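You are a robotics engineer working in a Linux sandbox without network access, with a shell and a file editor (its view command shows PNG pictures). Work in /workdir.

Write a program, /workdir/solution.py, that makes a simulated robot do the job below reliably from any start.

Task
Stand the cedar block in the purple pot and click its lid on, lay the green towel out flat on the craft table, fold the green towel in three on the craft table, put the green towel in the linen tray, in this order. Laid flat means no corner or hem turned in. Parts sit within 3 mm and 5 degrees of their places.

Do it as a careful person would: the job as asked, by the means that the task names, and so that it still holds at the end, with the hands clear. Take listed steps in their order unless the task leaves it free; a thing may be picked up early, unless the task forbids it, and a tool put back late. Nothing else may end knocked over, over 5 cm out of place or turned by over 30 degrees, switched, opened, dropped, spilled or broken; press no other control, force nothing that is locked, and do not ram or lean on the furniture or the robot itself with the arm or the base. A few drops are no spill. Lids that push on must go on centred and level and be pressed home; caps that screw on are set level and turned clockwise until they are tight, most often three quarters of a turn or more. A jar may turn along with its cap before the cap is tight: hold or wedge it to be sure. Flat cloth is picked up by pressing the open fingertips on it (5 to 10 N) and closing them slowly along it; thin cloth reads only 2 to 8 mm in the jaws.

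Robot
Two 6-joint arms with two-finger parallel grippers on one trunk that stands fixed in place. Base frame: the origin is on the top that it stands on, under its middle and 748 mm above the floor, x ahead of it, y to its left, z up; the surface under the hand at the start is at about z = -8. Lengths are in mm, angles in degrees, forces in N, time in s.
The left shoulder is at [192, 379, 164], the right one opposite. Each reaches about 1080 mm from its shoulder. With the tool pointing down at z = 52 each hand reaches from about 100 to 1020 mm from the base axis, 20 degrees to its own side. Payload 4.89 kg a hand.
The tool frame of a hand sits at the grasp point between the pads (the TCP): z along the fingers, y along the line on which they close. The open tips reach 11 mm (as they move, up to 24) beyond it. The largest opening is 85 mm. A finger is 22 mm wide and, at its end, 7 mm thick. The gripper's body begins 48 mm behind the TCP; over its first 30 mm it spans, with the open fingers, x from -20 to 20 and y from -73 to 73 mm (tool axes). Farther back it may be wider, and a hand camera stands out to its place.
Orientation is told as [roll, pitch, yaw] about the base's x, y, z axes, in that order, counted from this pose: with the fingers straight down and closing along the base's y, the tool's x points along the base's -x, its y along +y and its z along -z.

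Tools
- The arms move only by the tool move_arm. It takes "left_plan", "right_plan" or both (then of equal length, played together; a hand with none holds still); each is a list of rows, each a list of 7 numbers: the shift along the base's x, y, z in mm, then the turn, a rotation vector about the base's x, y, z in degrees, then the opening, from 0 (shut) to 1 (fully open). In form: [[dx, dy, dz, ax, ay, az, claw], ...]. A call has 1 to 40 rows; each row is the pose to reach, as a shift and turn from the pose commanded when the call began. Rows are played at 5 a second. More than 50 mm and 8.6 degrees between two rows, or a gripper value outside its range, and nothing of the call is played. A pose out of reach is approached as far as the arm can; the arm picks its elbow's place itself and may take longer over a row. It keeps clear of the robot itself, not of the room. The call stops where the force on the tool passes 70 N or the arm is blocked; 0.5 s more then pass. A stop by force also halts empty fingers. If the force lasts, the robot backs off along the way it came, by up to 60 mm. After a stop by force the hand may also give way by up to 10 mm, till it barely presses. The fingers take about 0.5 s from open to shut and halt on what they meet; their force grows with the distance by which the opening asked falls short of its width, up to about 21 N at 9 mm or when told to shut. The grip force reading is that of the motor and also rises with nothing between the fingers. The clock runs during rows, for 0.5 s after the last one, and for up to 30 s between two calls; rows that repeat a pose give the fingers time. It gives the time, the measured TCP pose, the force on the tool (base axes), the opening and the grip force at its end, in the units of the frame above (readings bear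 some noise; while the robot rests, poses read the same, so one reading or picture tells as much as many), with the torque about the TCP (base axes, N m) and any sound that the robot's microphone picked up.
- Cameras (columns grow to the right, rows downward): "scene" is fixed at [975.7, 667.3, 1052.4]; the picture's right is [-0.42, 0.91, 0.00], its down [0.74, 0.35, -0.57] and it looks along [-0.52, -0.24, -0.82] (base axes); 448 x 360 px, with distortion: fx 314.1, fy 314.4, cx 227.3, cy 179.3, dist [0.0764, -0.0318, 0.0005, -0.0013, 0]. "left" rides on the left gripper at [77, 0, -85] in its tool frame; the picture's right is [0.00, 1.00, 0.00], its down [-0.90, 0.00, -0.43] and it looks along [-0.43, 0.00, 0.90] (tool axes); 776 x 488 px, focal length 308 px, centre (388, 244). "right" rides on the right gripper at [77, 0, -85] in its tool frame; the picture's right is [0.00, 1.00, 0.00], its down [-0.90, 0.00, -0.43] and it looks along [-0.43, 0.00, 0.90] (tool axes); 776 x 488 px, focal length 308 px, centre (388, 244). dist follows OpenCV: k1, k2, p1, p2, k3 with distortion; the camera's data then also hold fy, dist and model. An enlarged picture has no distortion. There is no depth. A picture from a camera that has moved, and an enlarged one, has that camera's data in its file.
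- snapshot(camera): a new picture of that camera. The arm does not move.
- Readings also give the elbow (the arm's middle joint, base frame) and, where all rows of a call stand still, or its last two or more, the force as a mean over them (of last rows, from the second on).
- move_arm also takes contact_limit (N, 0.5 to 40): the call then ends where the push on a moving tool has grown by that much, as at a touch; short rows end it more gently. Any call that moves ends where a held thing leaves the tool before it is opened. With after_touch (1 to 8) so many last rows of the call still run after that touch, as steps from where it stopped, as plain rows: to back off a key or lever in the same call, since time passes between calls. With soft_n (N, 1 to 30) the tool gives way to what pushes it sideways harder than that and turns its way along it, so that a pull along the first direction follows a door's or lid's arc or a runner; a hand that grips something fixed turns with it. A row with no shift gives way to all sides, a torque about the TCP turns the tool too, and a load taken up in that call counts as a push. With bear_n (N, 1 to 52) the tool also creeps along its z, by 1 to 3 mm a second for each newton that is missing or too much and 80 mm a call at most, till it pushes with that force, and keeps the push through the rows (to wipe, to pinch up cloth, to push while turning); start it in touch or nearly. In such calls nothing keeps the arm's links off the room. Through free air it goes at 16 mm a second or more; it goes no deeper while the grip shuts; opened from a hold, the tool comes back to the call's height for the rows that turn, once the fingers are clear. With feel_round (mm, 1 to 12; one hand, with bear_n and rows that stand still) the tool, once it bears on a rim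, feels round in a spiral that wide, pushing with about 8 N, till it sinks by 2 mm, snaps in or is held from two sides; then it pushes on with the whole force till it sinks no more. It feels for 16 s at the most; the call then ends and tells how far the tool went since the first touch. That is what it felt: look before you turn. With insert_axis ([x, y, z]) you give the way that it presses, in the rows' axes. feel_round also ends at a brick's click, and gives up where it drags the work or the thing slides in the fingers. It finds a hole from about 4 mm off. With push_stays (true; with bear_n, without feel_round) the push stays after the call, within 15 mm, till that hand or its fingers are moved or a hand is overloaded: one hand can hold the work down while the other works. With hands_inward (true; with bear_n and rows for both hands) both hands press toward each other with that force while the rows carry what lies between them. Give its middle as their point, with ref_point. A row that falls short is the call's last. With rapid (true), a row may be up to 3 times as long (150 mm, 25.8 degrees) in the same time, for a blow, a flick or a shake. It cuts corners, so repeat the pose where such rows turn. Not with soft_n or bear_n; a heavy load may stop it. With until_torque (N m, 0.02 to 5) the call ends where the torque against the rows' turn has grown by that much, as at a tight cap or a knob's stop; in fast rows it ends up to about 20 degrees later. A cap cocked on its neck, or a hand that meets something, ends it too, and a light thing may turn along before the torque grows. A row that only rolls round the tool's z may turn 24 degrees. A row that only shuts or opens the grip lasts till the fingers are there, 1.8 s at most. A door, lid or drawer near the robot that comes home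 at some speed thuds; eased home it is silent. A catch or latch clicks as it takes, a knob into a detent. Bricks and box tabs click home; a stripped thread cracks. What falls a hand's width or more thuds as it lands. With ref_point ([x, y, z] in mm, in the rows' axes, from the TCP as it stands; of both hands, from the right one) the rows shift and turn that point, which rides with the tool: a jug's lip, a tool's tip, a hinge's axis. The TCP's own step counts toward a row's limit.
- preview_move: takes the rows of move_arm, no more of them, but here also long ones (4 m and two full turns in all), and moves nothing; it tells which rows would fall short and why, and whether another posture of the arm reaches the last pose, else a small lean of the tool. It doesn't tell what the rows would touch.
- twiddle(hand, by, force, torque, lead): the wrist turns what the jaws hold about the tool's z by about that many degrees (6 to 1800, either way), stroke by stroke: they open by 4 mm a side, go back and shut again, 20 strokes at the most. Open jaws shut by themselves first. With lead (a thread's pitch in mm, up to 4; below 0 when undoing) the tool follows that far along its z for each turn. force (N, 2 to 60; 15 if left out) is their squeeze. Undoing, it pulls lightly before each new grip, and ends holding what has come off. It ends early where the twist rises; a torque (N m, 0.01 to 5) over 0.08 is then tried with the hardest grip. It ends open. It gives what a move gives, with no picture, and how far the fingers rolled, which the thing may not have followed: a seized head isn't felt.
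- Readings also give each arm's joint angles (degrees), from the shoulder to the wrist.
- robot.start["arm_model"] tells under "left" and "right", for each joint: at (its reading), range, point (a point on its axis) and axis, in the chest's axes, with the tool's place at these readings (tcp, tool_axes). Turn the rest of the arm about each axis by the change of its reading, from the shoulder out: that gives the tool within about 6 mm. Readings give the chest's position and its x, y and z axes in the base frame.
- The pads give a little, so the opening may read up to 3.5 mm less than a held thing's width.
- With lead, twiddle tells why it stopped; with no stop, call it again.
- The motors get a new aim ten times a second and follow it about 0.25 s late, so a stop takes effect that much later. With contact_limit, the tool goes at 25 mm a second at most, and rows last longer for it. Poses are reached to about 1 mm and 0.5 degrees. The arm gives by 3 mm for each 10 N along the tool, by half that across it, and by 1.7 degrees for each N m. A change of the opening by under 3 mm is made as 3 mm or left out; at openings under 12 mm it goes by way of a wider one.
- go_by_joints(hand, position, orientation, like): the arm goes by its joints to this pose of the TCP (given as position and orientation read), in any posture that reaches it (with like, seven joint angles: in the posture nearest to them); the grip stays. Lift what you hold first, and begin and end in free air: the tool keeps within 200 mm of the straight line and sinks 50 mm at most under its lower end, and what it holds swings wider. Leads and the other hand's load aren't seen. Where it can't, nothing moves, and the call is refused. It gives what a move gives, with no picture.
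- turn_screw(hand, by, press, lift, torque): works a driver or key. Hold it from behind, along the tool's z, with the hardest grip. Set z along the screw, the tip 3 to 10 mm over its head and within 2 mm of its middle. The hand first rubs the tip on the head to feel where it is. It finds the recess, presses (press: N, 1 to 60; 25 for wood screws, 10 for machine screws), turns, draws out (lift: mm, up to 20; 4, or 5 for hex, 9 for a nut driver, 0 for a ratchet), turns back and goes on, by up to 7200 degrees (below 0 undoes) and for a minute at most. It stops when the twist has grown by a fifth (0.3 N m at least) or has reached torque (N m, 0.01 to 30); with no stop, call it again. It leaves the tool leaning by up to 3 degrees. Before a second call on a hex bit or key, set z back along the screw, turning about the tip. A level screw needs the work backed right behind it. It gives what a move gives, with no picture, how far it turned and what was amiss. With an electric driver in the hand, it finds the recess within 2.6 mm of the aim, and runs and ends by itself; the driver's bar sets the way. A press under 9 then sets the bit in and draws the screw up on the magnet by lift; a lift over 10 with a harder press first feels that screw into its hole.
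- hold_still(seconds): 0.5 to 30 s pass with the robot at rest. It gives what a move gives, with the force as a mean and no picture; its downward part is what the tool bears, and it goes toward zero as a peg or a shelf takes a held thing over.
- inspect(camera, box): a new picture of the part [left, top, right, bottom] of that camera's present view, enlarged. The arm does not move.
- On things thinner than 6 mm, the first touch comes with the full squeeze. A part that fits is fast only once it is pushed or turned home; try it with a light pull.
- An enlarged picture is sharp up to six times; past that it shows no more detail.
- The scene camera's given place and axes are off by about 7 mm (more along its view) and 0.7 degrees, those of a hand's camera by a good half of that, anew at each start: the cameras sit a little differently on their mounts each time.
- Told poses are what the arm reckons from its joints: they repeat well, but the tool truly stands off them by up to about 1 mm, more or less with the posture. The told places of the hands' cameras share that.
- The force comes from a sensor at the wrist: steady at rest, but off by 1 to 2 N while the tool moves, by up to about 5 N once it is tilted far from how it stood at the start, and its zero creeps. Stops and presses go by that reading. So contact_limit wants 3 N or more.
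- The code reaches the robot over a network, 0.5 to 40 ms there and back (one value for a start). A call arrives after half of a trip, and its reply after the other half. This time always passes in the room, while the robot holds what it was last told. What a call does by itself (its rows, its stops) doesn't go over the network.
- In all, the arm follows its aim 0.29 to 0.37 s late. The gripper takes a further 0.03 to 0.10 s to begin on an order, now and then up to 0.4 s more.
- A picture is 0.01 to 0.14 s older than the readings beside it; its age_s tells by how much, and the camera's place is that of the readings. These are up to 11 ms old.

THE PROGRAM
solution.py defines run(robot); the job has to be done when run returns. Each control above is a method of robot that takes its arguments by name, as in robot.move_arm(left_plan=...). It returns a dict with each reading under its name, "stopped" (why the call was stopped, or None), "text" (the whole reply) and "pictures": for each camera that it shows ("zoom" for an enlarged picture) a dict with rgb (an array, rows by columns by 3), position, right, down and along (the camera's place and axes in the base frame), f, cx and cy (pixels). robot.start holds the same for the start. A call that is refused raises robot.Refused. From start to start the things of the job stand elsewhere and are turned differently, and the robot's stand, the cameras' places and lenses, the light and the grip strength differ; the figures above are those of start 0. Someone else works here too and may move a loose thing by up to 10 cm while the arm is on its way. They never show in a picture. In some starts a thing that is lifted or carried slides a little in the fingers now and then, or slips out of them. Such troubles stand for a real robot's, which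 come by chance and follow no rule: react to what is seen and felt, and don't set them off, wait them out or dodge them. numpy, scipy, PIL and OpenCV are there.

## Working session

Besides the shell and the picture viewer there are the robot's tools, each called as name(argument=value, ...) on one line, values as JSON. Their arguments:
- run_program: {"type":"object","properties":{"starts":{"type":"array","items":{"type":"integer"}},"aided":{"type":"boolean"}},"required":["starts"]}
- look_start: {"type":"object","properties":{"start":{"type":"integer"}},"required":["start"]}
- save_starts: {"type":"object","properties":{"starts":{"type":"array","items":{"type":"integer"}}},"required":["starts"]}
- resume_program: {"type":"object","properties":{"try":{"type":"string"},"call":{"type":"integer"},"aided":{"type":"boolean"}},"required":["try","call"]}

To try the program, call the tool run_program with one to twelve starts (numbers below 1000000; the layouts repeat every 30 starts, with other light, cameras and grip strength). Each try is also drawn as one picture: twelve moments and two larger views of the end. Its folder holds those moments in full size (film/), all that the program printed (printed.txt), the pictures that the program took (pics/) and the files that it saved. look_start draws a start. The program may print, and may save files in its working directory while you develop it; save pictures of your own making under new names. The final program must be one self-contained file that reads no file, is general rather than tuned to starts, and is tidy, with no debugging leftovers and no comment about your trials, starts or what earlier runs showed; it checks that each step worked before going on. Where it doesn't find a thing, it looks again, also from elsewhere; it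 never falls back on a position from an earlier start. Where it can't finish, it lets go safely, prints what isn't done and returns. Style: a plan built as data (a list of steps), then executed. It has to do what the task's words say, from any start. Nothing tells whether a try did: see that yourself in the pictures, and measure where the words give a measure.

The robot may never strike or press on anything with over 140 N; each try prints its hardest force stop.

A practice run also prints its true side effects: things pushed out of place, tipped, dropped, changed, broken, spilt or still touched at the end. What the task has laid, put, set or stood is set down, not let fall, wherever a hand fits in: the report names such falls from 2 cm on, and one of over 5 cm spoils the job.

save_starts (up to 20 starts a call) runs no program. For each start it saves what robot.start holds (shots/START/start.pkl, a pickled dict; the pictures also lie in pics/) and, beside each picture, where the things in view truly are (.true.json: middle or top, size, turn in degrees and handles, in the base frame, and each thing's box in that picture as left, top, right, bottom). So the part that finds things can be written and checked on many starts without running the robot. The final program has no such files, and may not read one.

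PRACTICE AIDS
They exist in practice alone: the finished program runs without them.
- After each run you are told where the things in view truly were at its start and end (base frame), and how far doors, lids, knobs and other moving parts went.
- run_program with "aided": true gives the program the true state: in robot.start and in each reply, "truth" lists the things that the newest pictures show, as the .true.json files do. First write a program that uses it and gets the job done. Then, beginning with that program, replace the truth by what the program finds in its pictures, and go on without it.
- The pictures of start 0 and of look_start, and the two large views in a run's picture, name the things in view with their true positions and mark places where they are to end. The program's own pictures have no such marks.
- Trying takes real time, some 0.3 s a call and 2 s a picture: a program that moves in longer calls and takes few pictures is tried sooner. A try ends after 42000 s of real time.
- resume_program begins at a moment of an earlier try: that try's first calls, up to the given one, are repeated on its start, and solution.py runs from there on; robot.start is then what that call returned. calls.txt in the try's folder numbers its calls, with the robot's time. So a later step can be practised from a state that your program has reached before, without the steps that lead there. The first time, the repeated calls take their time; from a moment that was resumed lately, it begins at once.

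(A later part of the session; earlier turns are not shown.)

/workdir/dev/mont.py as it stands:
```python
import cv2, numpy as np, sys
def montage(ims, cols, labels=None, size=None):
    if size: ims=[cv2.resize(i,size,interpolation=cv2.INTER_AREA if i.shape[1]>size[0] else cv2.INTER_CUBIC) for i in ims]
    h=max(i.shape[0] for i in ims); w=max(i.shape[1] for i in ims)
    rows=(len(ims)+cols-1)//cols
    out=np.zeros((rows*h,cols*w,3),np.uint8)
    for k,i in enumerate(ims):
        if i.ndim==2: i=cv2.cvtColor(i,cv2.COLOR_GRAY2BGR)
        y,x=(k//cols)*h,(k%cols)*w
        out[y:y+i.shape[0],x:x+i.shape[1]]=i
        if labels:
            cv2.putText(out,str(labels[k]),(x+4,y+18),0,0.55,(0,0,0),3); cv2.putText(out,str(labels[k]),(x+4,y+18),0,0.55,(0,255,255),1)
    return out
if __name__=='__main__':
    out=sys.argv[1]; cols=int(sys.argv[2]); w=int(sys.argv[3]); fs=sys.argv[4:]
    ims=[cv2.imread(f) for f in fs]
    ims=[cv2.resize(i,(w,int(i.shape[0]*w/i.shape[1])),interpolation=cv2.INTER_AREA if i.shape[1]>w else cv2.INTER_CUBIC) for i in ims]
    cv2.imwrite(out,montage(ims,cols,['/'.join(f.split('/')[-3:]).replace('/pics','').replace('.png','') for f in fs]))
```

View /workdir/view/a.png

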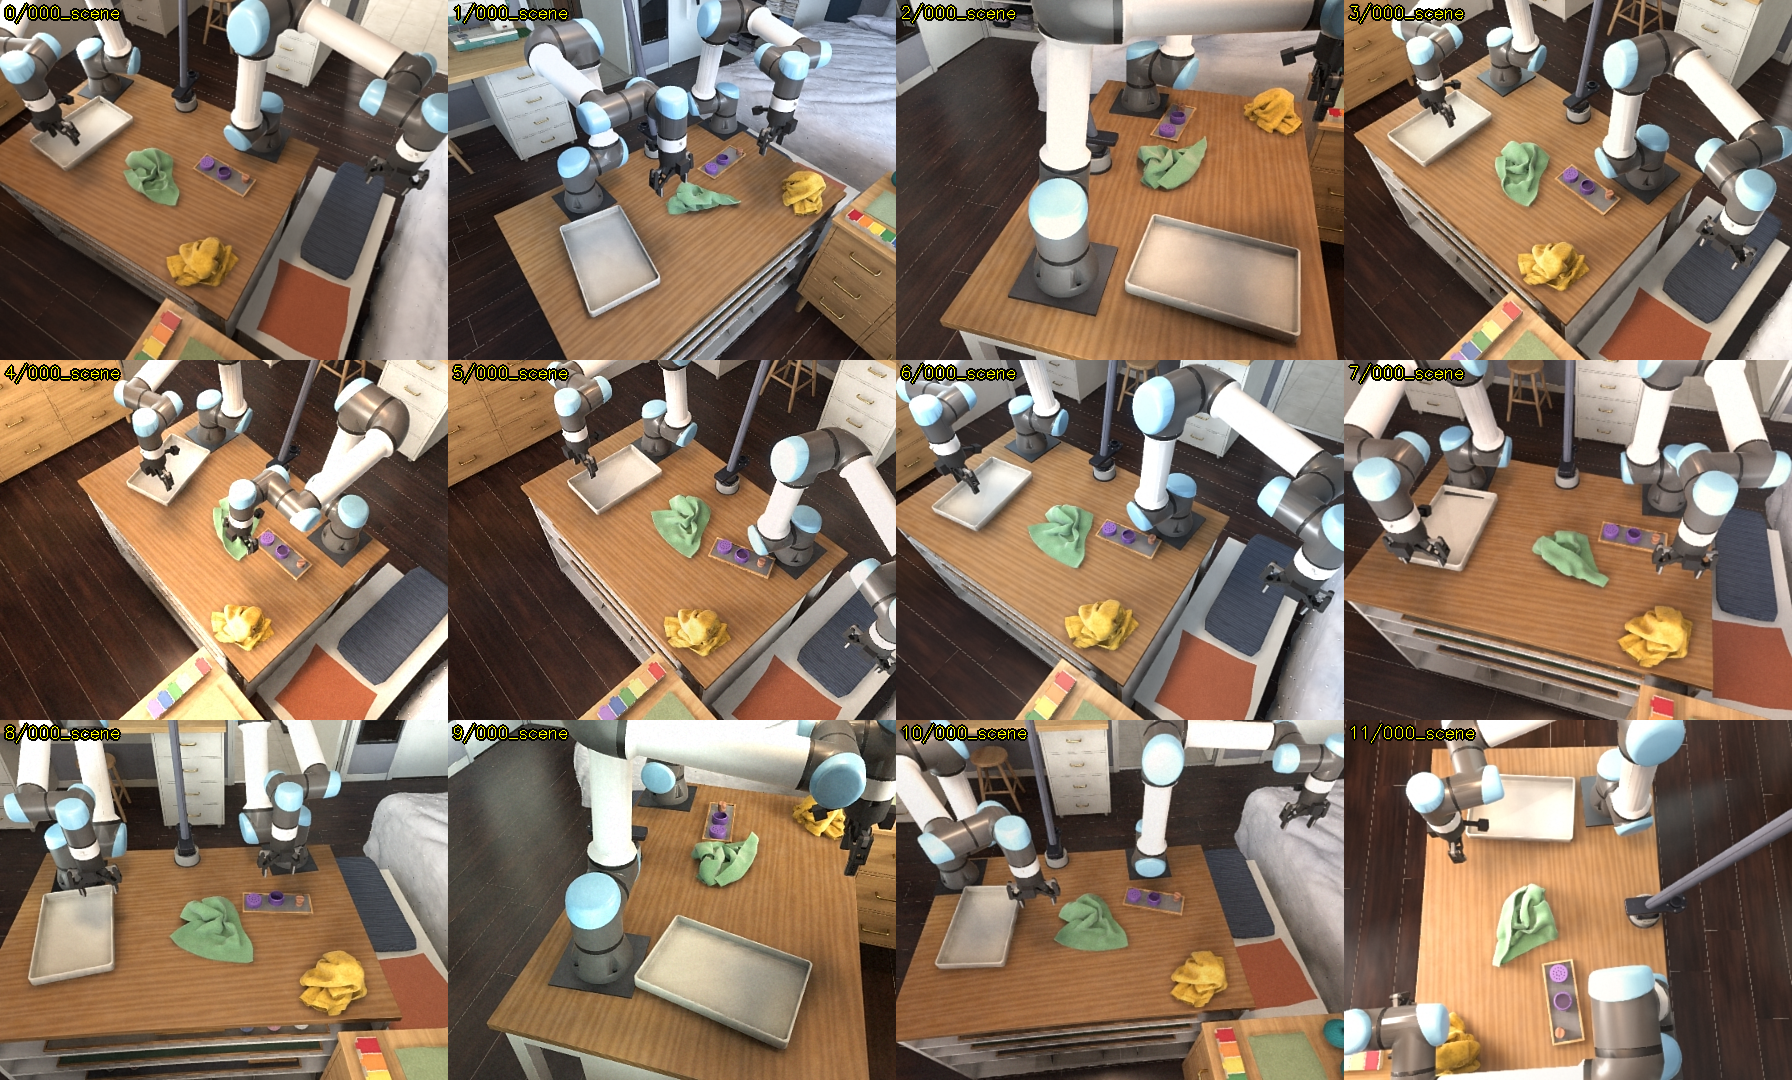

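View /workdir/view/b.png

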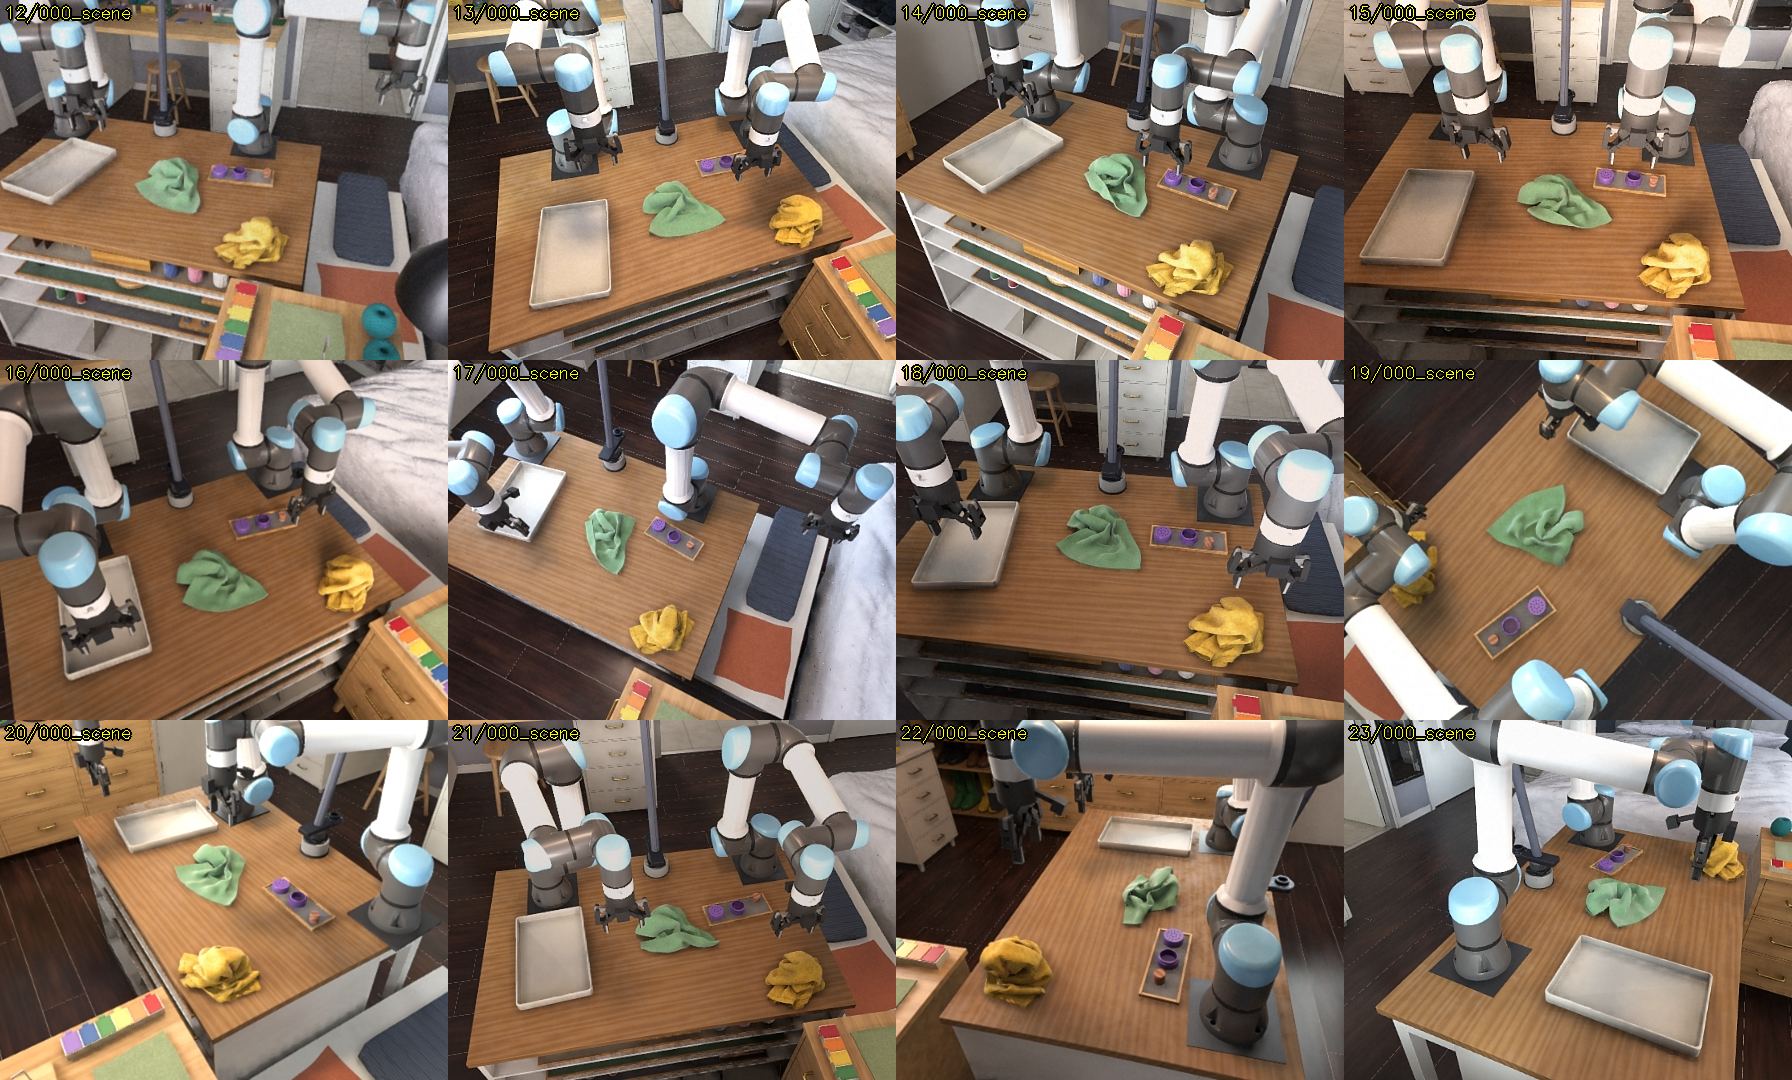

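View /workdir/view/c.png

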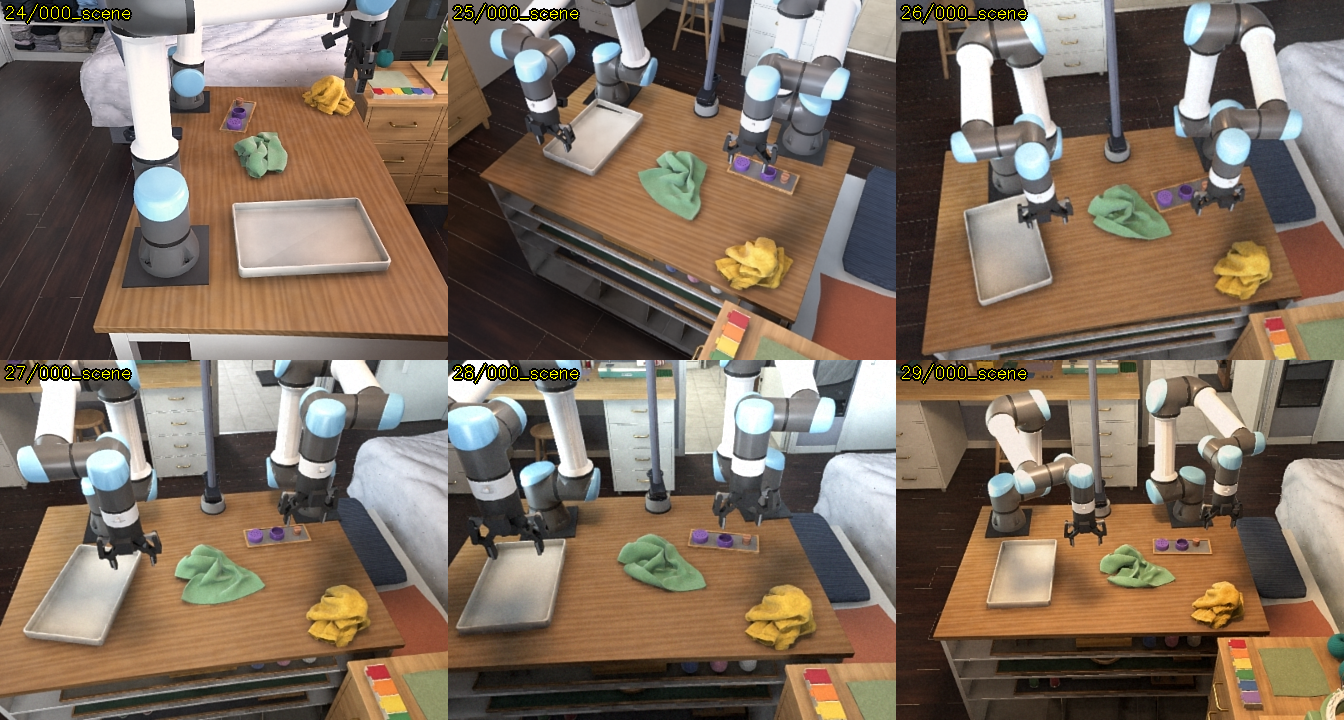

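```bash
cd /workdir; cat > dev/base.py <<'EOF'
import math, time, pickle, json
import numpy as np, cv2
from scipy.spatial.transform import Rotation as Rot
R0 = np.diag([-1.0, 1.0, -1.0])
def ori(roll=0, pitch=0, yaw=0):
    return Rot.from_euler('xyz', [roll, pitch, yaw], degrees=True).as_matrix() @ R0
class Bot:
    def __init__(s, robot):
        s.r = robot; s.last = robot.start
        s.claw = {h: (1.0 if s.last[h+'_opening'] > 80 else 0.0) for h in ('left', 'right')}
        s.n = 0
    def pos(s, h): return np.array(s.last[h+'_position'], float)
    def rot(s, h): return ori(*s.last[h+'_orientation'])
    def show(s, tag=''):
        l = s.last
        print(tag, 't', l['t'], 'stop', l['stopped'], {k: v for k, v in l.items() if 'sound' in k or 'hear' in k})
        for h in ('left', 'right'):
            print('   ', h, l[h+'_position'], l[h+'_orientation'], 'F', l[h+'_contact_force'], 'op', l[h+'_opening'], 'gf', l[h+'_grip_force'])
    def go(s, speed=40, turn=8, hold=0, **kw):
        tg = {h: kw.pop(h) for h in ('left', 'right') if h in kw}
        d = {}; n = 1
        for h, t in tg.items():
            p, R, c = t
            dp = np.zeros(3) if p is None else np.array(p, float) - s.pos(h)
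            rv = np.zeros(3) if R is None else Rot.from_matrix(R @ s.rot(h).T).as_rotvec(degrees=True)
            if c is not None: s.claw[h] = c
            d[h] = (dp, rv)
            n = max(n, math.ceil(np.linalg.norm(dp)/speed), math.ceil(np.linalg.norm(rv)/turn))
        n = min(n, 40 - hold)
        plans = {h+'_plan': [[*(dp*min(1, (i+1)/n)), *(rv*min(1, (i+1)/n)), s.claw[h]] for i in range(n+hold)] for h, (dp, rv) in d.items()}
        plans = {k: np.array(v).tolist() for k, v in plans.items()}
        s.last = s.r.move_arm(**plans, **kw)
        return s.last
    def snap(s, cam, name=None):
        r = s.r.snapshot(camera=cam)
        p = r['pictures'][cam]
        if name:
            pickle.dump((p, r.get('truth')), open(name+'.pkl', 'wb'))
        return p, r
def find(truth, name):
    things = truth['things'] if isinstance(truth, dict) else truth
    for t in things:
        if t['name'] == name: return t
EOF
cat > dev/p1.py <<'EOF'
def run(robot):
    b = Bot(robot)
    print([a for a in dir(robot) if not a.startswith('_')])
    print(robot.start['truth'])
    T = robot.start['truth']
    pot = np.array(find(T, 'moth guard pot')['centre']); tw = np.array(find(T, 'green towel')['centre'])
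    t0 = time.time()
    r = b.go(left=([480, 500, 300], ori(), 1), right=([500, -300, 300], ori(), 1)); print(time.time()-t0)
    print(r['text']); print(r.keys(), r['pictures'].keys())
    b.go(left=([pot[0]+30, pot[1], 150], ori(), 1)); print(time.time()-t0)
    p, r = b.snap('left', 'a'); print(time.time()-t0); print(r['text'], r.keys())
    r = robot.inspect(camera='left', box=[200, 120, 576, 356]); print(r['text'], {k: (v if k != 'rgb' else v.shape) for k, v in r['pictures']['zoom'].items()})
    b.go(left=([pot[0]+100, pot[1], 70], ori(0, 70, 0), 1)); b.show()
    b.snap('left', 'b')
    r = robot.inspect(camera='left', box=[138, 90, 638, 400])
    b.go(left=([480, 400, 300], ori(), 1))
    b.go(right=([tw[0]+30, tw[1], 250], ori(0, 25.5, 0), 1)); b.show()
    b.snap('right', 'c')
    r = robot.inspect(camera='right', box=[200, 90, 576, 400]); print(r['text'], {k: (v if k != 'rgb' else v.shape) for k, v in r['pictures']['zoom'].items()})
    r = robot.inspect(camera='scene', box=[110, 130, 270, 230]); print(r['text'], {k: (v if k != 'rgb' else v.shape) for k, v in r['pictures']['zoom'].items()})
    print(time.time()-t0)
EOF
cat dev/base.py dev/p1.py > solution.py
```

```text
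(no output)
```

run_program(starts=[0], aided=true)

```text
start 0: the program ran to its end; ended at 12 s after 12 calls; force stops 0; side effects: none; picture: runs/003_start0/film.png
truly, at the start (base frame, mm): moth guard pot middle [304.0, 340.0, 11.0], turned -100.0 degrees; cedar block middle [297.0, 432.0, 13.0], turned 81.0 degrees; vented lid middle [289.0, 257.0, 10.0], turned -100.0 degrees; green towel middle [413.0, 57.0, 15.0], its own corners [[349.0, 11.0, -5.0], [403.0, -55.0, -5.0], [434.0, -18.0, -1.0], [513.0, 234.0, 5.0]], 28% lying open; linen top [349.0, -316.0, -2.0], turned -104.0 degrees; linen tray middle [349.0, -316.0, 10.0], turned -104.0 degrees
truly, at the end (base frame, mm): moth guard pot middle [304.0, 340.0, 11.0], turned -100.0 degrees; cedar block middle [297.0, 432.0, 13.0], turned 81.0 degrees; vented lid middle [289.0, 257.0, 10.0], turned -100.0 degrees; green towel middle [413.0, 57.0, 15.0], its own corners [[349.0, 11.0, -5.0], [403.0, -55.0, -5.0], [434.0, -18.0, -1.0], [513.0, 234.0, 5.0]], 28% lying open; linen top [349.0, -316.0, -2.0], turned -104.0 degrees; small yellow t-shirt middle [669.0, 430.0, 24.0], its own corners (two of the hem, then the upper outer ends) [[590.0, 433.0, -6.0], [663.0, 434.0, -6.0], [708.0, 326.0, -7.0], [623.0, 512.0, -7.0]], the middle of its top edge [750.0, 398.0, -3.0], 21% lying open; little grey board middle [304.0, 340.0, -2.0], turned -100.0 degrees
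0, 107.0, 95.6, 90.1, -29.0]
left_elbow: [-9.9, 372.8, 580.9]
right_position: [500.4, -299.8, 300.7]
right_orientation: [0.1, 0.0, 0.0]
right_contact_force: [0.5, 1.0, 1.0]
right_wrist_torque: [-0.13, 0.07, -0.01]
right_opening: 85.2
right_grip_force: 0.1
right_joint angles: [-1.8, -7.2, 0.0, 103.5, 96.3, 89.9, -1.8]
right_elbow: [7.1, -411.1, 586.1]
left joints allow a turn about the tool's z of: [140.0, -200.0]
right joints allow a turn about the tool's z of: [170.0, -170.0]
chest position: [-0.2, -0.1, 164.2]
chest axes: [[1.0, -0.0001, 0.0], [0.0001, 1.0, 0.0], [0.0, 0.0, 1.0]]
dict_keys(['stopped', 'text', 't', 'left_position', 'left_orientation', 'left_contact_force', 'left_wrist_torque', 'left_opening', 'left_grip_force', 'left_joint angles', 'left_elbow', 'right_position', 'right_orientation', 'right_contact_force', 'right_wrist_torque', 'right_opening', 'right_grip_force', 'right_joint angles', 'right_elbow', "left joints allow a turn about the tool's z of", "right joints allow a turn about the tool's z of", 'chest position', 'chest axes', 'truth', 'pictures']) dict_keys([])
5.111392498016357
5.681936025619507
taken dict_keys(['stopped', 'text', 'taken', 'truth', 'pictures'])
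2.06 times; it has an f, cx and cy of its own {'position': array([257.5, 340.7, 233.4]), 'right': array([4.0e-04, 1.0e+00, 2.1e-03]), 'down': array([ 0.9024, -0.0013,  0.4309]), 'along': array([ 0.4309,  0.0017, -0.9024]), 'f': 634.6, 'cx': 388.0, 'cy': 256.4, 'age_s': 0.048, 'rgb': (488, 776, 3)}
 t 7.3 stop None {}
    left [404.6, 339.5, 70.2] [0.1, 70.3, -0.1] F [-0.6, 0.4, -3.6] op 85.2 gf 0.1
    right [500.4, -299.6, 300.7] [0.0, 0.0, 0.0] F [0.6, 0.9, 0.9] op 85.2 gf 0.1
 t 12.3 stop None {}
    left [479.3, 400.4, 300.3] [-0.1, -0.1, 0.2] F [0.5, 0.4, -0.8] op 85.2 gf 0.1
    right [441.8, 57.2, 249.6] [-0.2, 25.5, 0.0] F [0.0, -1.0, -0.3] op 85.2 gf 0.1
1.57 times; it has an f, cx and cy of its own {'position': array([409.1,  56.7, 359.7]), 'right': array([ 6.0e-04,  1.0e+00, -1.5e-03]), 'down': array([ 1.e+00, -6.e-04, -8.e-04]), 'along': array([-8.0e-04, -1.5e-03, -1.0e+00]), 'f': 484.0, 'cx': 388.0, 'cy': 242.4, 'age_s': 0.043, 'rgb': (488, 776, 3)}
2.82 times; it has an f, cx and cy of its own {'position': array([ 975.7,  667.3, 1052.4]), 'right': array([-0.4223,  0.9064,  0.    ]), 'down': array([ 0.7418,  0.3456, -0.5746]), 'along': array([-0.5209, -0.2427, -0.8184]), 'f': 886.9, 'cx': 327.4, 'cy': 177.2, 'age_s': 0.03, 'rgb': (358, 448, 3)}
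20.58279800415039
```

```bash
cd /workdir; ls runs/003_start0 runs/003_start0/pics; head -c 1500 runs/003_start0/printed.txt; cat runs/003_start0/calls.txt | cut -c1-200; python3 dev/mont.py view/a.png 2 776 runs/003_start0/pics/00[1-7]*.png
```

```text
runs/003_start0:
a.pkl
b.pkl
c.pkl
calls.txt
film
film.png
pics
printed.txt
solution.py

runs/003_start0/pics:
000_left.json
000_left.png
000_right.json
000_right.png
000_scene.json
000_scene.png
003_left.json
003_left.png
004_zoom.json
004_zoom.png
007_left.json
007_left.png
008_zoom.json
008_zoom.png
012_right.json
012_right.png
013_zoom.json
013_zoom.png
014_zoom.json
014_zoom.png
['Refused', 'start']
[{'name': 'moth guard pot', 'centre': [304.0, 340.0, 11.0], 'size': [58.0, 58.0, 26.0], 'yaw': -100.0, 'tilt': 0, 'foot_top_z': [-2.0, 24.0]}, {'name': 'cedar block', 'centre': [297.0, 432.0, 13.0], 'size': [30.0, 30.0, 30.0], 'yaw': 81.0, 'tilt': 0, 'foot_top_z': [-2.0, 28.0]}, {'name': 'vented lid', 'centre': [289.0, 257.0, 10.0], 'size': [58.0, 58.0, 23.0], 'yaw': -100.0, 'tilt': 0, 'foot_top_z': [-2.0, 21.0]}, {'name': 'green towel', 'centre': [413.0, 57.0, 15.0], 'corners': [[513.0, 234.0, 5.0], [317.0, 98.0, 4.0], [408.0, -65.0, 3.0], [530.0, 129.0, 16.0]], 'top_z': 65.0, 'own_corners': [[349.0, 11.0, -5.0], [403.0, -55.0, -5.0], [434.0, -18.0, -1.0], [513.0, 234.0, 5.0]], 'lies_open': 0.28}, {'name': 'linen', 'top': [349.0, -316.0, -2.0], 'size': [224.0, 354.0], 'yaw': -104.0}, {'name': 'linen tray', 'centre': [349.0, -316.0, 10.0], 'size': [236.0, 366.0, 35.0], 'yaw': -104.0, 'tilt': 0, 'foot_top_z': [-8.0, 27.0]}]
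2.9986281394958496
t: 2.8
left_position: [479.8, 499.8, 300.3]
left_orientation: [0.0, 0.0, 0.0]
left_contact_force: [0.5, 0.8, 0.1]
left_wrist_torque: [-0.12, 0.09, 0.02]
left_opening: 85.2
left_grip_force: 0.1
left_joint angles: [-29.0, -11.5, 0.0, 107.0, 95.6, 90.1, -29.0]
left_elbow: [-9.9, 372.8, 580.9]
right_position: [500.4, -299.8, 300.7]
right_orientation: [0.1, 0.0, 0.0]
right_contact_force: [0.5, 1.0, 1.0]
right_wrist_torque: [-0.13, 0.07, -0.01]
right_opening: 85.2
right_grip_force: 0.1
right_joint angles: [-1.8, -7.2, 0.0, 1 2.8 s move_arm
2 4.8 s move_arm
3 4.8 s snapshot
4 4.8 s inspect
5 7.3 s move_arm
6 7.3 s snapshot
7 7.3 s inspect
8 9.7 s move_arm
9 12.3 s move_arm
10 12.3 s snapshot
11 12.3 s inspect
12 12.3 s inspect
```

View /workdir/view/a.png

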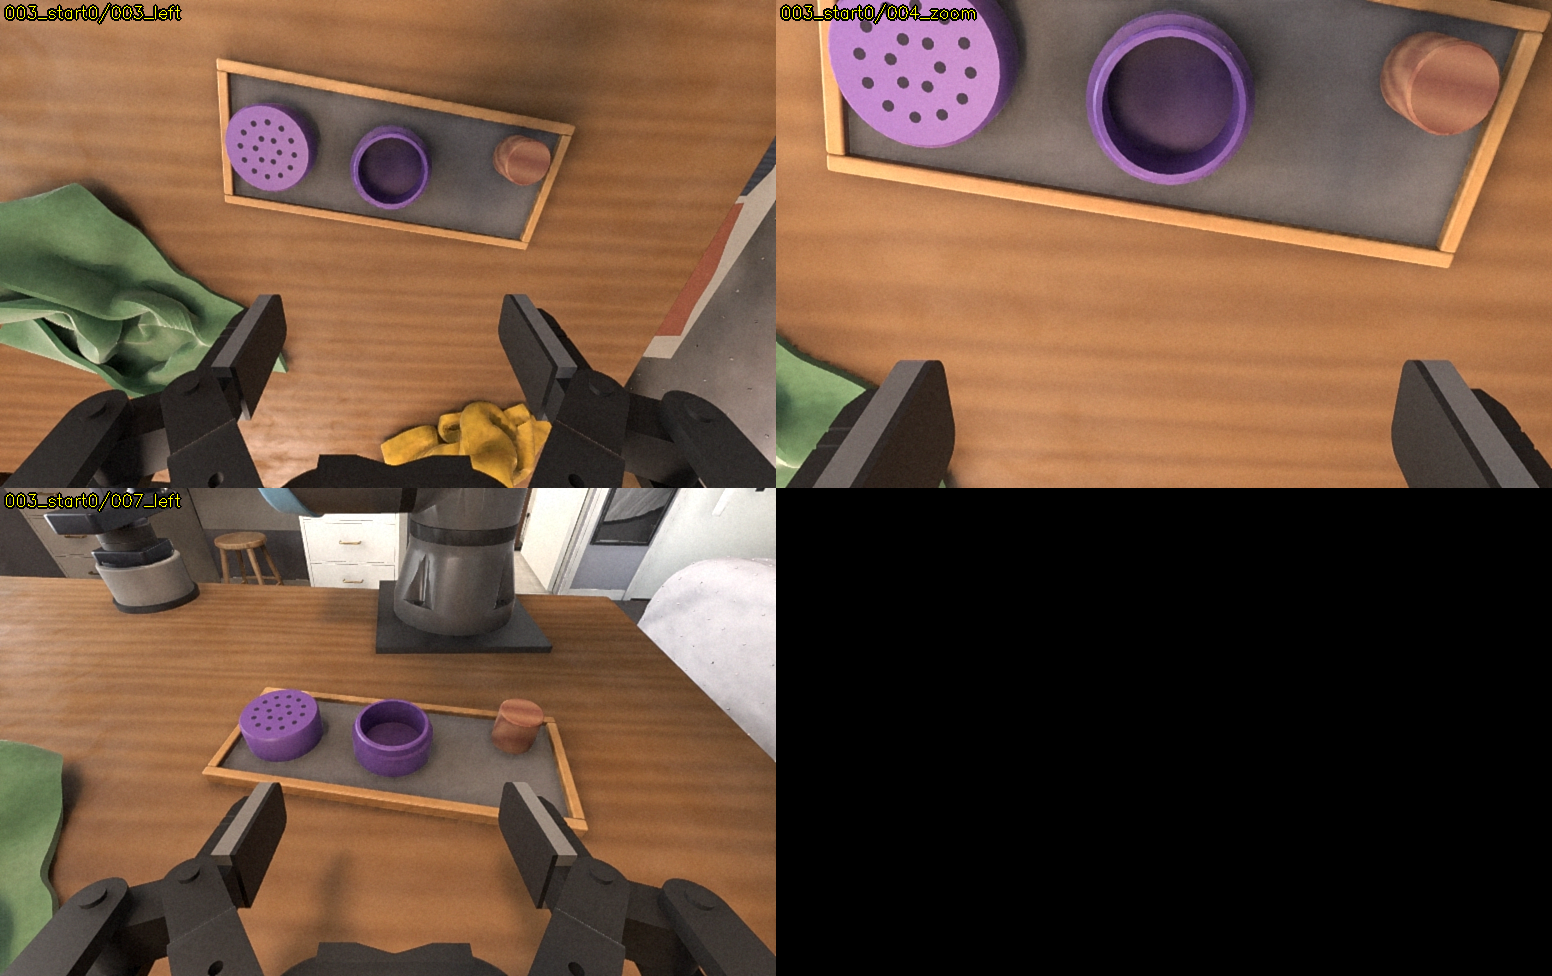

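```bash
cd /workdir; python3 dev/mont.py view/a.png 2 776 runs/003_start0/pics/008*.png runs/003_start0/pics/01*.png
```

```text
(no output)
```

View /workdir/view/a.png

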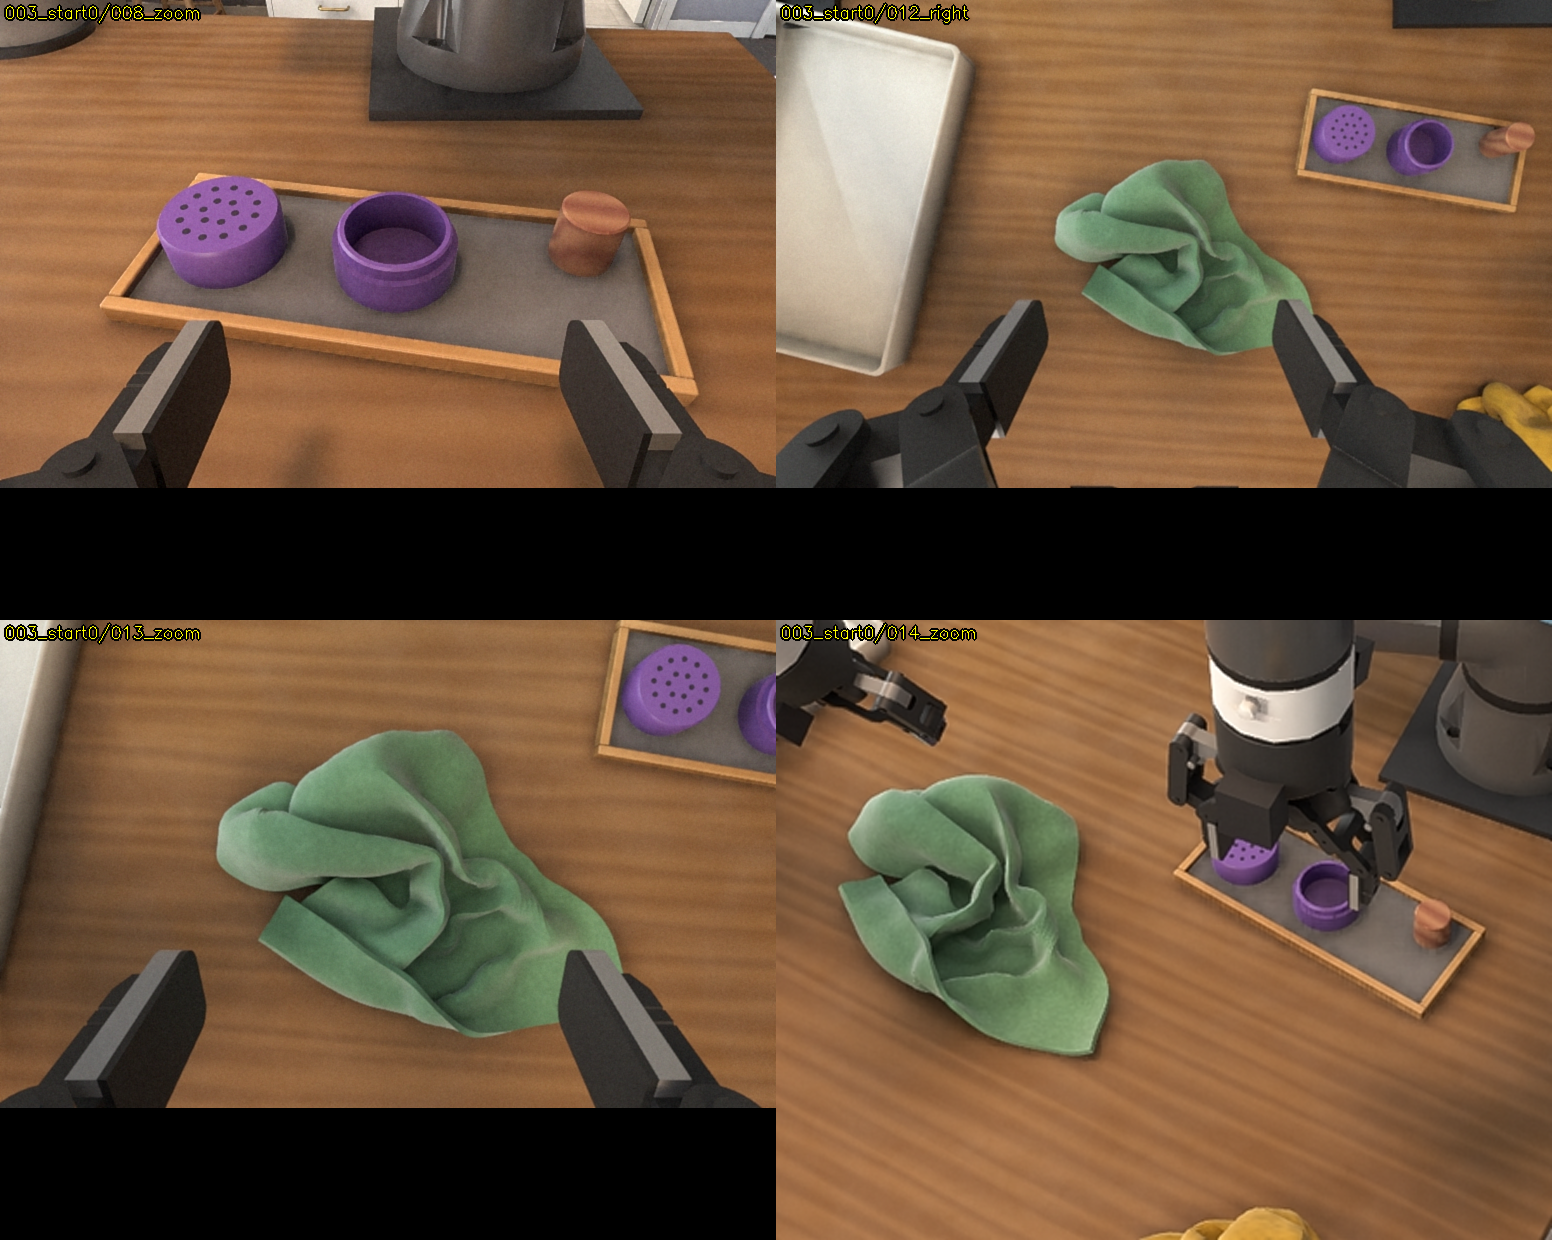

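View /workdir/runs/003_start0/film.png

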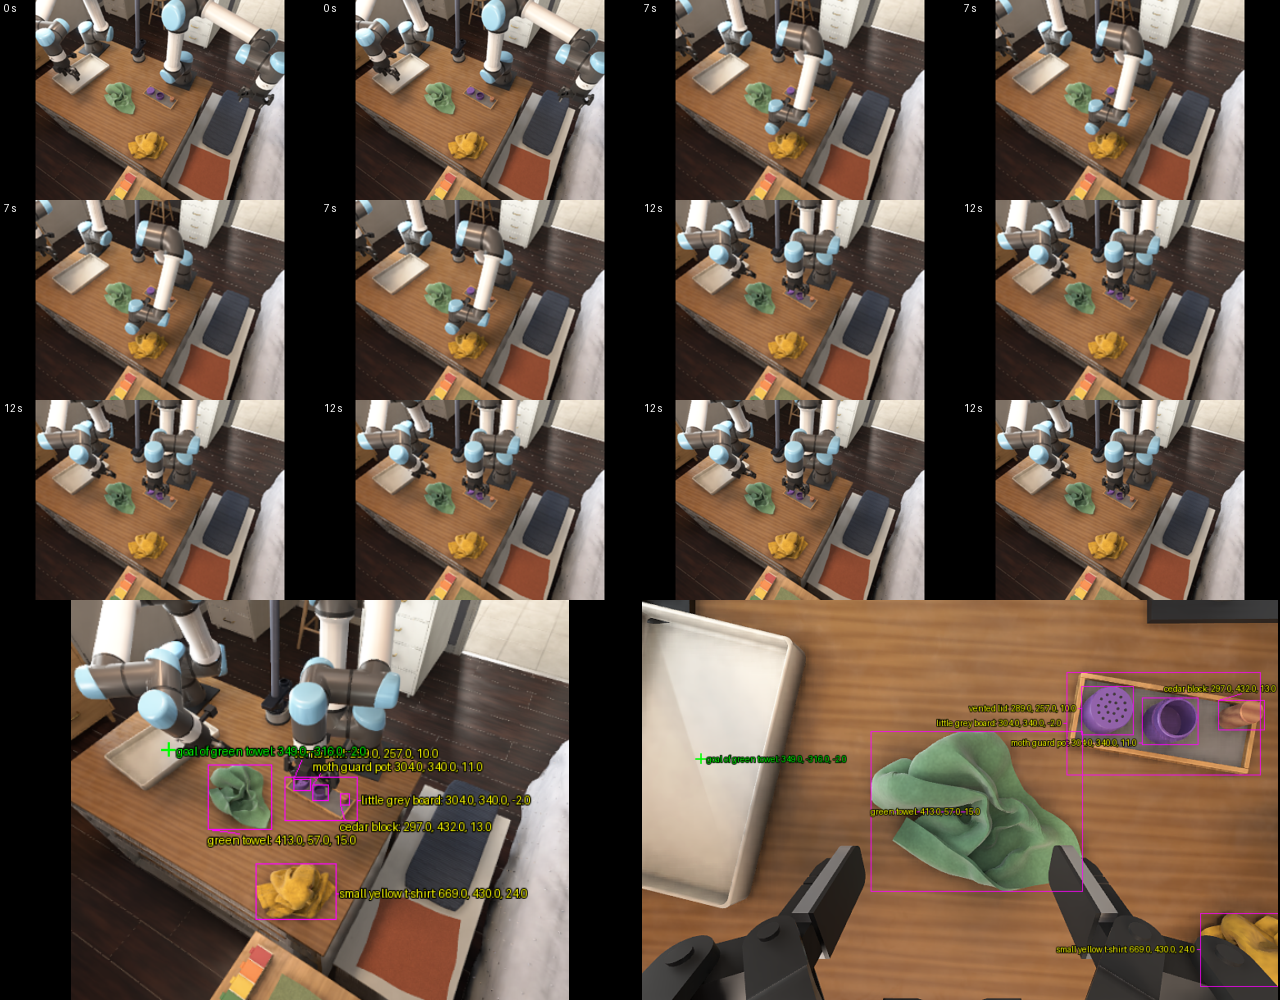

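```bash
cd /workdir; cat > dev/p2.py <<'EOF'
def run(robot):
    b = Bot(robot)
    T = robot.start['truth']
    tw = find(T, 'green towel'); c = np.array(tw['centre']); oc = np.array(tw['own_corners'])
    k = np.argmax(np.linalg.norm(oc - c, axis=1)); p = oc[k]; d = (c - p)[:2]; d /= np.linalg.norm(d)
    zt = find(T, 'linen tray')['foot_top_z'][0]
    g = p[:2] + 25*d
    yaw = (math.degrees(math.atan2(d[1], d[0])) + 90) % 180 - 90
    t0 = time.time()
    def tt(tag):
        t = find(b.last['truth'], 'green towel')
        print(tag, round(time.time()-t0), t and (t['own_corners'], t['lies_open']))
    r = b.go(left=([480, 400, 300], ori(), 1), right=([450, -300, 300], ori(), 1))
    b.go(left=([*g, 50], ori(0, 0, yaw), 0.5)); b.snap('left')
    b.go(left=([*g, zt+5], None, None), contact_limit=5, speed=5); b.show('touch'); tt('a')
    b.last = robot.move_arm(left_plan=[[0,0,0,0,0,0,0.5*(1-i/7)] for i in range(8)]+[[0]*7]*2, bear_n=7); b.claw['left']=0; b.show('pinch'); print(b.last['text']); tt('b')
    b.snap('left')
    b.go(left=([*g, 100], None, None), speed=25); b.show('lift'); tt('c'); b.snap('left')
    b.go(left=([450, 50, 650], ori(), None), right=([450, -250, 330], ori(0, -64.5, 90), 1)); b.show('up'); tt('d')
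    p, r = b.snap('right'); print(find(r['truth'], 'green towel'))
    b.snap('scene')
    b.last = robot.hold_still(seconds=2); b.show('still'); tt('e')
    p, r = b.snap('right'); print(find(r['truth'], 'green towel'))
    b.snap('left')
EOF
cat dev/base.py dev/p2.py > solution.py
```

```text
(no output)
```

run_program(starts=[0], aided=true)

```text
start 0: the program ran to its end; ended at 26 s after 14 calls; force stops 0; side effects: none; picture: runs/004_start0/film.png
truly, at the start (base frame, mm): moth guard pot middle [304.0, 340.0, 11.0], turned -100.0 degrees; cedar block middle [297.0, 432.0, 13.0], turned 81.0 degrees; vented lid middle [289.0, 257.0, 10.0], turned -100.0 degrees; green towel middle [413.0, 57.0, 15.0], its own corners [[349.0, 11.0, -5.0], [403.0, -55.0, -5.0], [434.0, -18.0, -1.0], [513.0, 234.0, 5.0]], 28% lying open; linen top [349.0, -316.0, -2.0], turned -104.0 degrees; linen tray middle [349.0, -316.0, 10.0], turned -104.0 degrees
truly, at the end (base frame, mm): moth guard pot middle [304.0, 340.0, 11.0], turned -100.0 degrees; cedar block middle [297.0, 432.0, 13.0], turned 81.0 degrees; vented lid middle [289.0, 257.0, 10.0], turned -100.0 degrees; green towel middle [414.0, 59.0, 14.0], its own corners [[349.0, 11.0, -5.0], [403.0, -55.0, -5.0], [432.0, -8.0, 1.0], [516.0, 244.0, -2.0]], 29% lying open; craft table top [337.0, 22.0, -8.0], turned -96.0 degrees; linen top [349.0, -316.0, -2.0], turned -104.0 degrees; linen tray middle [349.0, -316.0, 10.0], turned -104.0 degrees
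truly, parts that move: bead organiser red lid turns from 0 (shut) to 110 (open) degrees: -0 at the start, -0 to -0 on the way, -0 at the end
60.4] F [1.2, -0.2, 6.9] op 0.0 gf 8.6
    right [450.0, -299.5, 300.5] [0.0, 0.0, 0.0] F [0.4, 0.5, 0.2] op 85.2 gf 0.1
t: 17.1
left_position: [501.3, 212.6, 19.7]
left_orientation: [-0.4, 0.0, 60.4]
left_contact_force: [1.2, -0.2, 6.9]
left_mean force: [0.88, 0.45, 7.05]
left_wrist_torque: [-0.1, -0.04, 0.02]
left_opening: 0.0
left_grip_force: 8.6
left_joint angles: [9.1, 17.2, 0.0, 124.8, 142.4, 89.8, 69.6]
left_elbow: [183.0, 393.0, 569.9]
right_position: [450.0, -299.5, 300.5]
right_orientation: [0.0, 0.0, 0.0]
right_contact_force: [0.4, 0.5, 0.2]
right_mean force: [0.37, 0.51, 0.2]
right_wrist_torque: [-0.06, 0.05, 0.0]
right_opening: 85.2
right_grip_force: 0.1
right_joint angles: [-2.0, -14.3, 0.0, 109.2, 94.9, 90.0, -2.0]
right_elbow: [-44.9, -409.1, 576.1]
left joints allow a turn about the tool's z of: [240.0, -100.0]
chest position: [-0.2, -0.1, 164.2]
chest axes: [[1.0, 0.0, 0.0001], [0.0, 1.0, 0.0001], [-0.0001, -0.0001, 1.0]]
b 50 ([[349.0, 11.0, -5.0], [403.0, -55.0, -5.0], [433.0, -8.0, 1.0], [515.0, 238.0, -5.0]], 0.28)
lift t 19.4 stop None {}
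    left [500.2, 211.6, 96.9] [-0.2, 0.1, 60.4] F [0.6, 0.9, -1.2] op 0.0 gf 8.7
    right [450.1, -299.5, 300.5] [0.0, 0.0, 0.0] F [0.5, 0.5, 0.2] op 85.2 gf 0.1
c 55 ([[349.0, 11.0, -5.0], [403.0, -55.0, -5.0], [432.0, -8.0, 1.0], [516.0, 244.0, -2.0]], 0.29)
up t 23.4 stop None {}
    left [451.6, 57.4, 624.2] [0.0, 0.0, 2.7] F [0.8, 0.7, -0.7] op 0.0 gf 9.1
    right [449.3, -249.9, 330.6] [0.1, -64.5, 90.0] F [-0.9, -3.4, -0.6] op 85.2 gf 0.1
d 60 ([[349.0, 11.0, -5.0], [403.0, -55.0, -5.0], [432.0, -8.0, 1.0], [516.0, 244.0, -2.0]], 0.29)
{'name': 'green towel', 'centre': [414.0, 59.0, 14.0], 'corners': [[516.0, 244.0, -2.0], [316.0, 98.0, 4.0], [409.0, -64.0, 3.0], [536.0, 139.0, 13.0]], 'top_z': 65.0, 'own_corners': [[349.0, 11.0, -5.0], [403.0, -55.0, -5.0], [432.0, -8.0, 1.0], [516.0, 244.0, -2.0]], 'lies_open': 0.29}
still t 25.9 stop None {}
    left [451.7, 57.4, 624.3] [0.0, -0.1, 2.7] F [0.5, 0.7, -0.4] op 0.0 gf 9.3
    right [449.4, -250.1, 330.6] [0.1, -64.5, 90.0] F [-1.1, -3.5, -0.4] op 85.2 gf 0.0
e 65 ([[349.0, 11.0, -5.0], [403.0, -55.0, -5.0], [432.0, -8.0, 1.0], [516.0, 244.0, -2.0]], 0.29)
{'name': 'green towel', 'centre': [414.0, 59.0, 14.0], 'corners': [[516.0, 244.0, -2.0], [316.0, 98.0, 4.0], [409.0, -64.0, 3.0], [536.0, 139.0, 13.0]], 'top_z': 65.0, 'own_corners': [[349.0, 11.0, -5.0], [403.0, -55.0, -5.0], [432.0, -8.0, 1.0], [516.0, 244.0, -2.0]], 'lies_open': 0.29}
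```

```bash
cd /workdir; head -8 runs/004_start0/printed.txt; ls runs/004_start0/pics/*.png; python3 dev/mont.py view/a.png 3 600 $(ls runs/004_start0/pics/*.png | tail -n +4 | head -6)
```

```text
touch t 8.7 stop stopped in row 9 (left hand): the force on the tool changed by as much as was asked; the commanded pose now lies on the row's line, as far along as the tool got {}
    left [501.3, 212.3, 18.0] [0.0, 0.2, 60.5] F [-0.5, 1.0, 2.5] op 43.1 gf 0.2
    right [450.1, -299.5, 300.5] [0.0, 0.0, 0.0] F [0.3, 0.3, 0.2] op 85.2 gf 0.0
a 13 ([[349.0, 11.0, -5.0], [403.0, -55.0, -5.0], [434.0, -18.0, -1.0], [513.0, 235.0, -4.0]], 0.28)
pinch t 17.1 stop None {}
    left [501.3, 212.6, 19.7] [-0.4, 0.0, 60.4] F [1.2, -0.2, 6.9] op 0.0 gf 8.6
    right [450.0, -299.5, 300.5] [0.0, 0.0, 0.0] F [0.4, 0.5, 0.2] op 85.2 gf 0.1
t: 17.1
runs/004_start0/pics/000_left.png
runs/004_start0/pics/000_right.png
runs/004_start0/pics/000_scene.png
runs/004_start0/pics/004_left.png
runs/004_start0/pics/008_left.png
runs/004_start0/pics/010_left.png
runs/004_start0/pics/013_right.png
runs/004_start0/pics/014_scene.png
runs/004_start0/pics/016_right.png
runs/004_start0/pics/017_left.png
```

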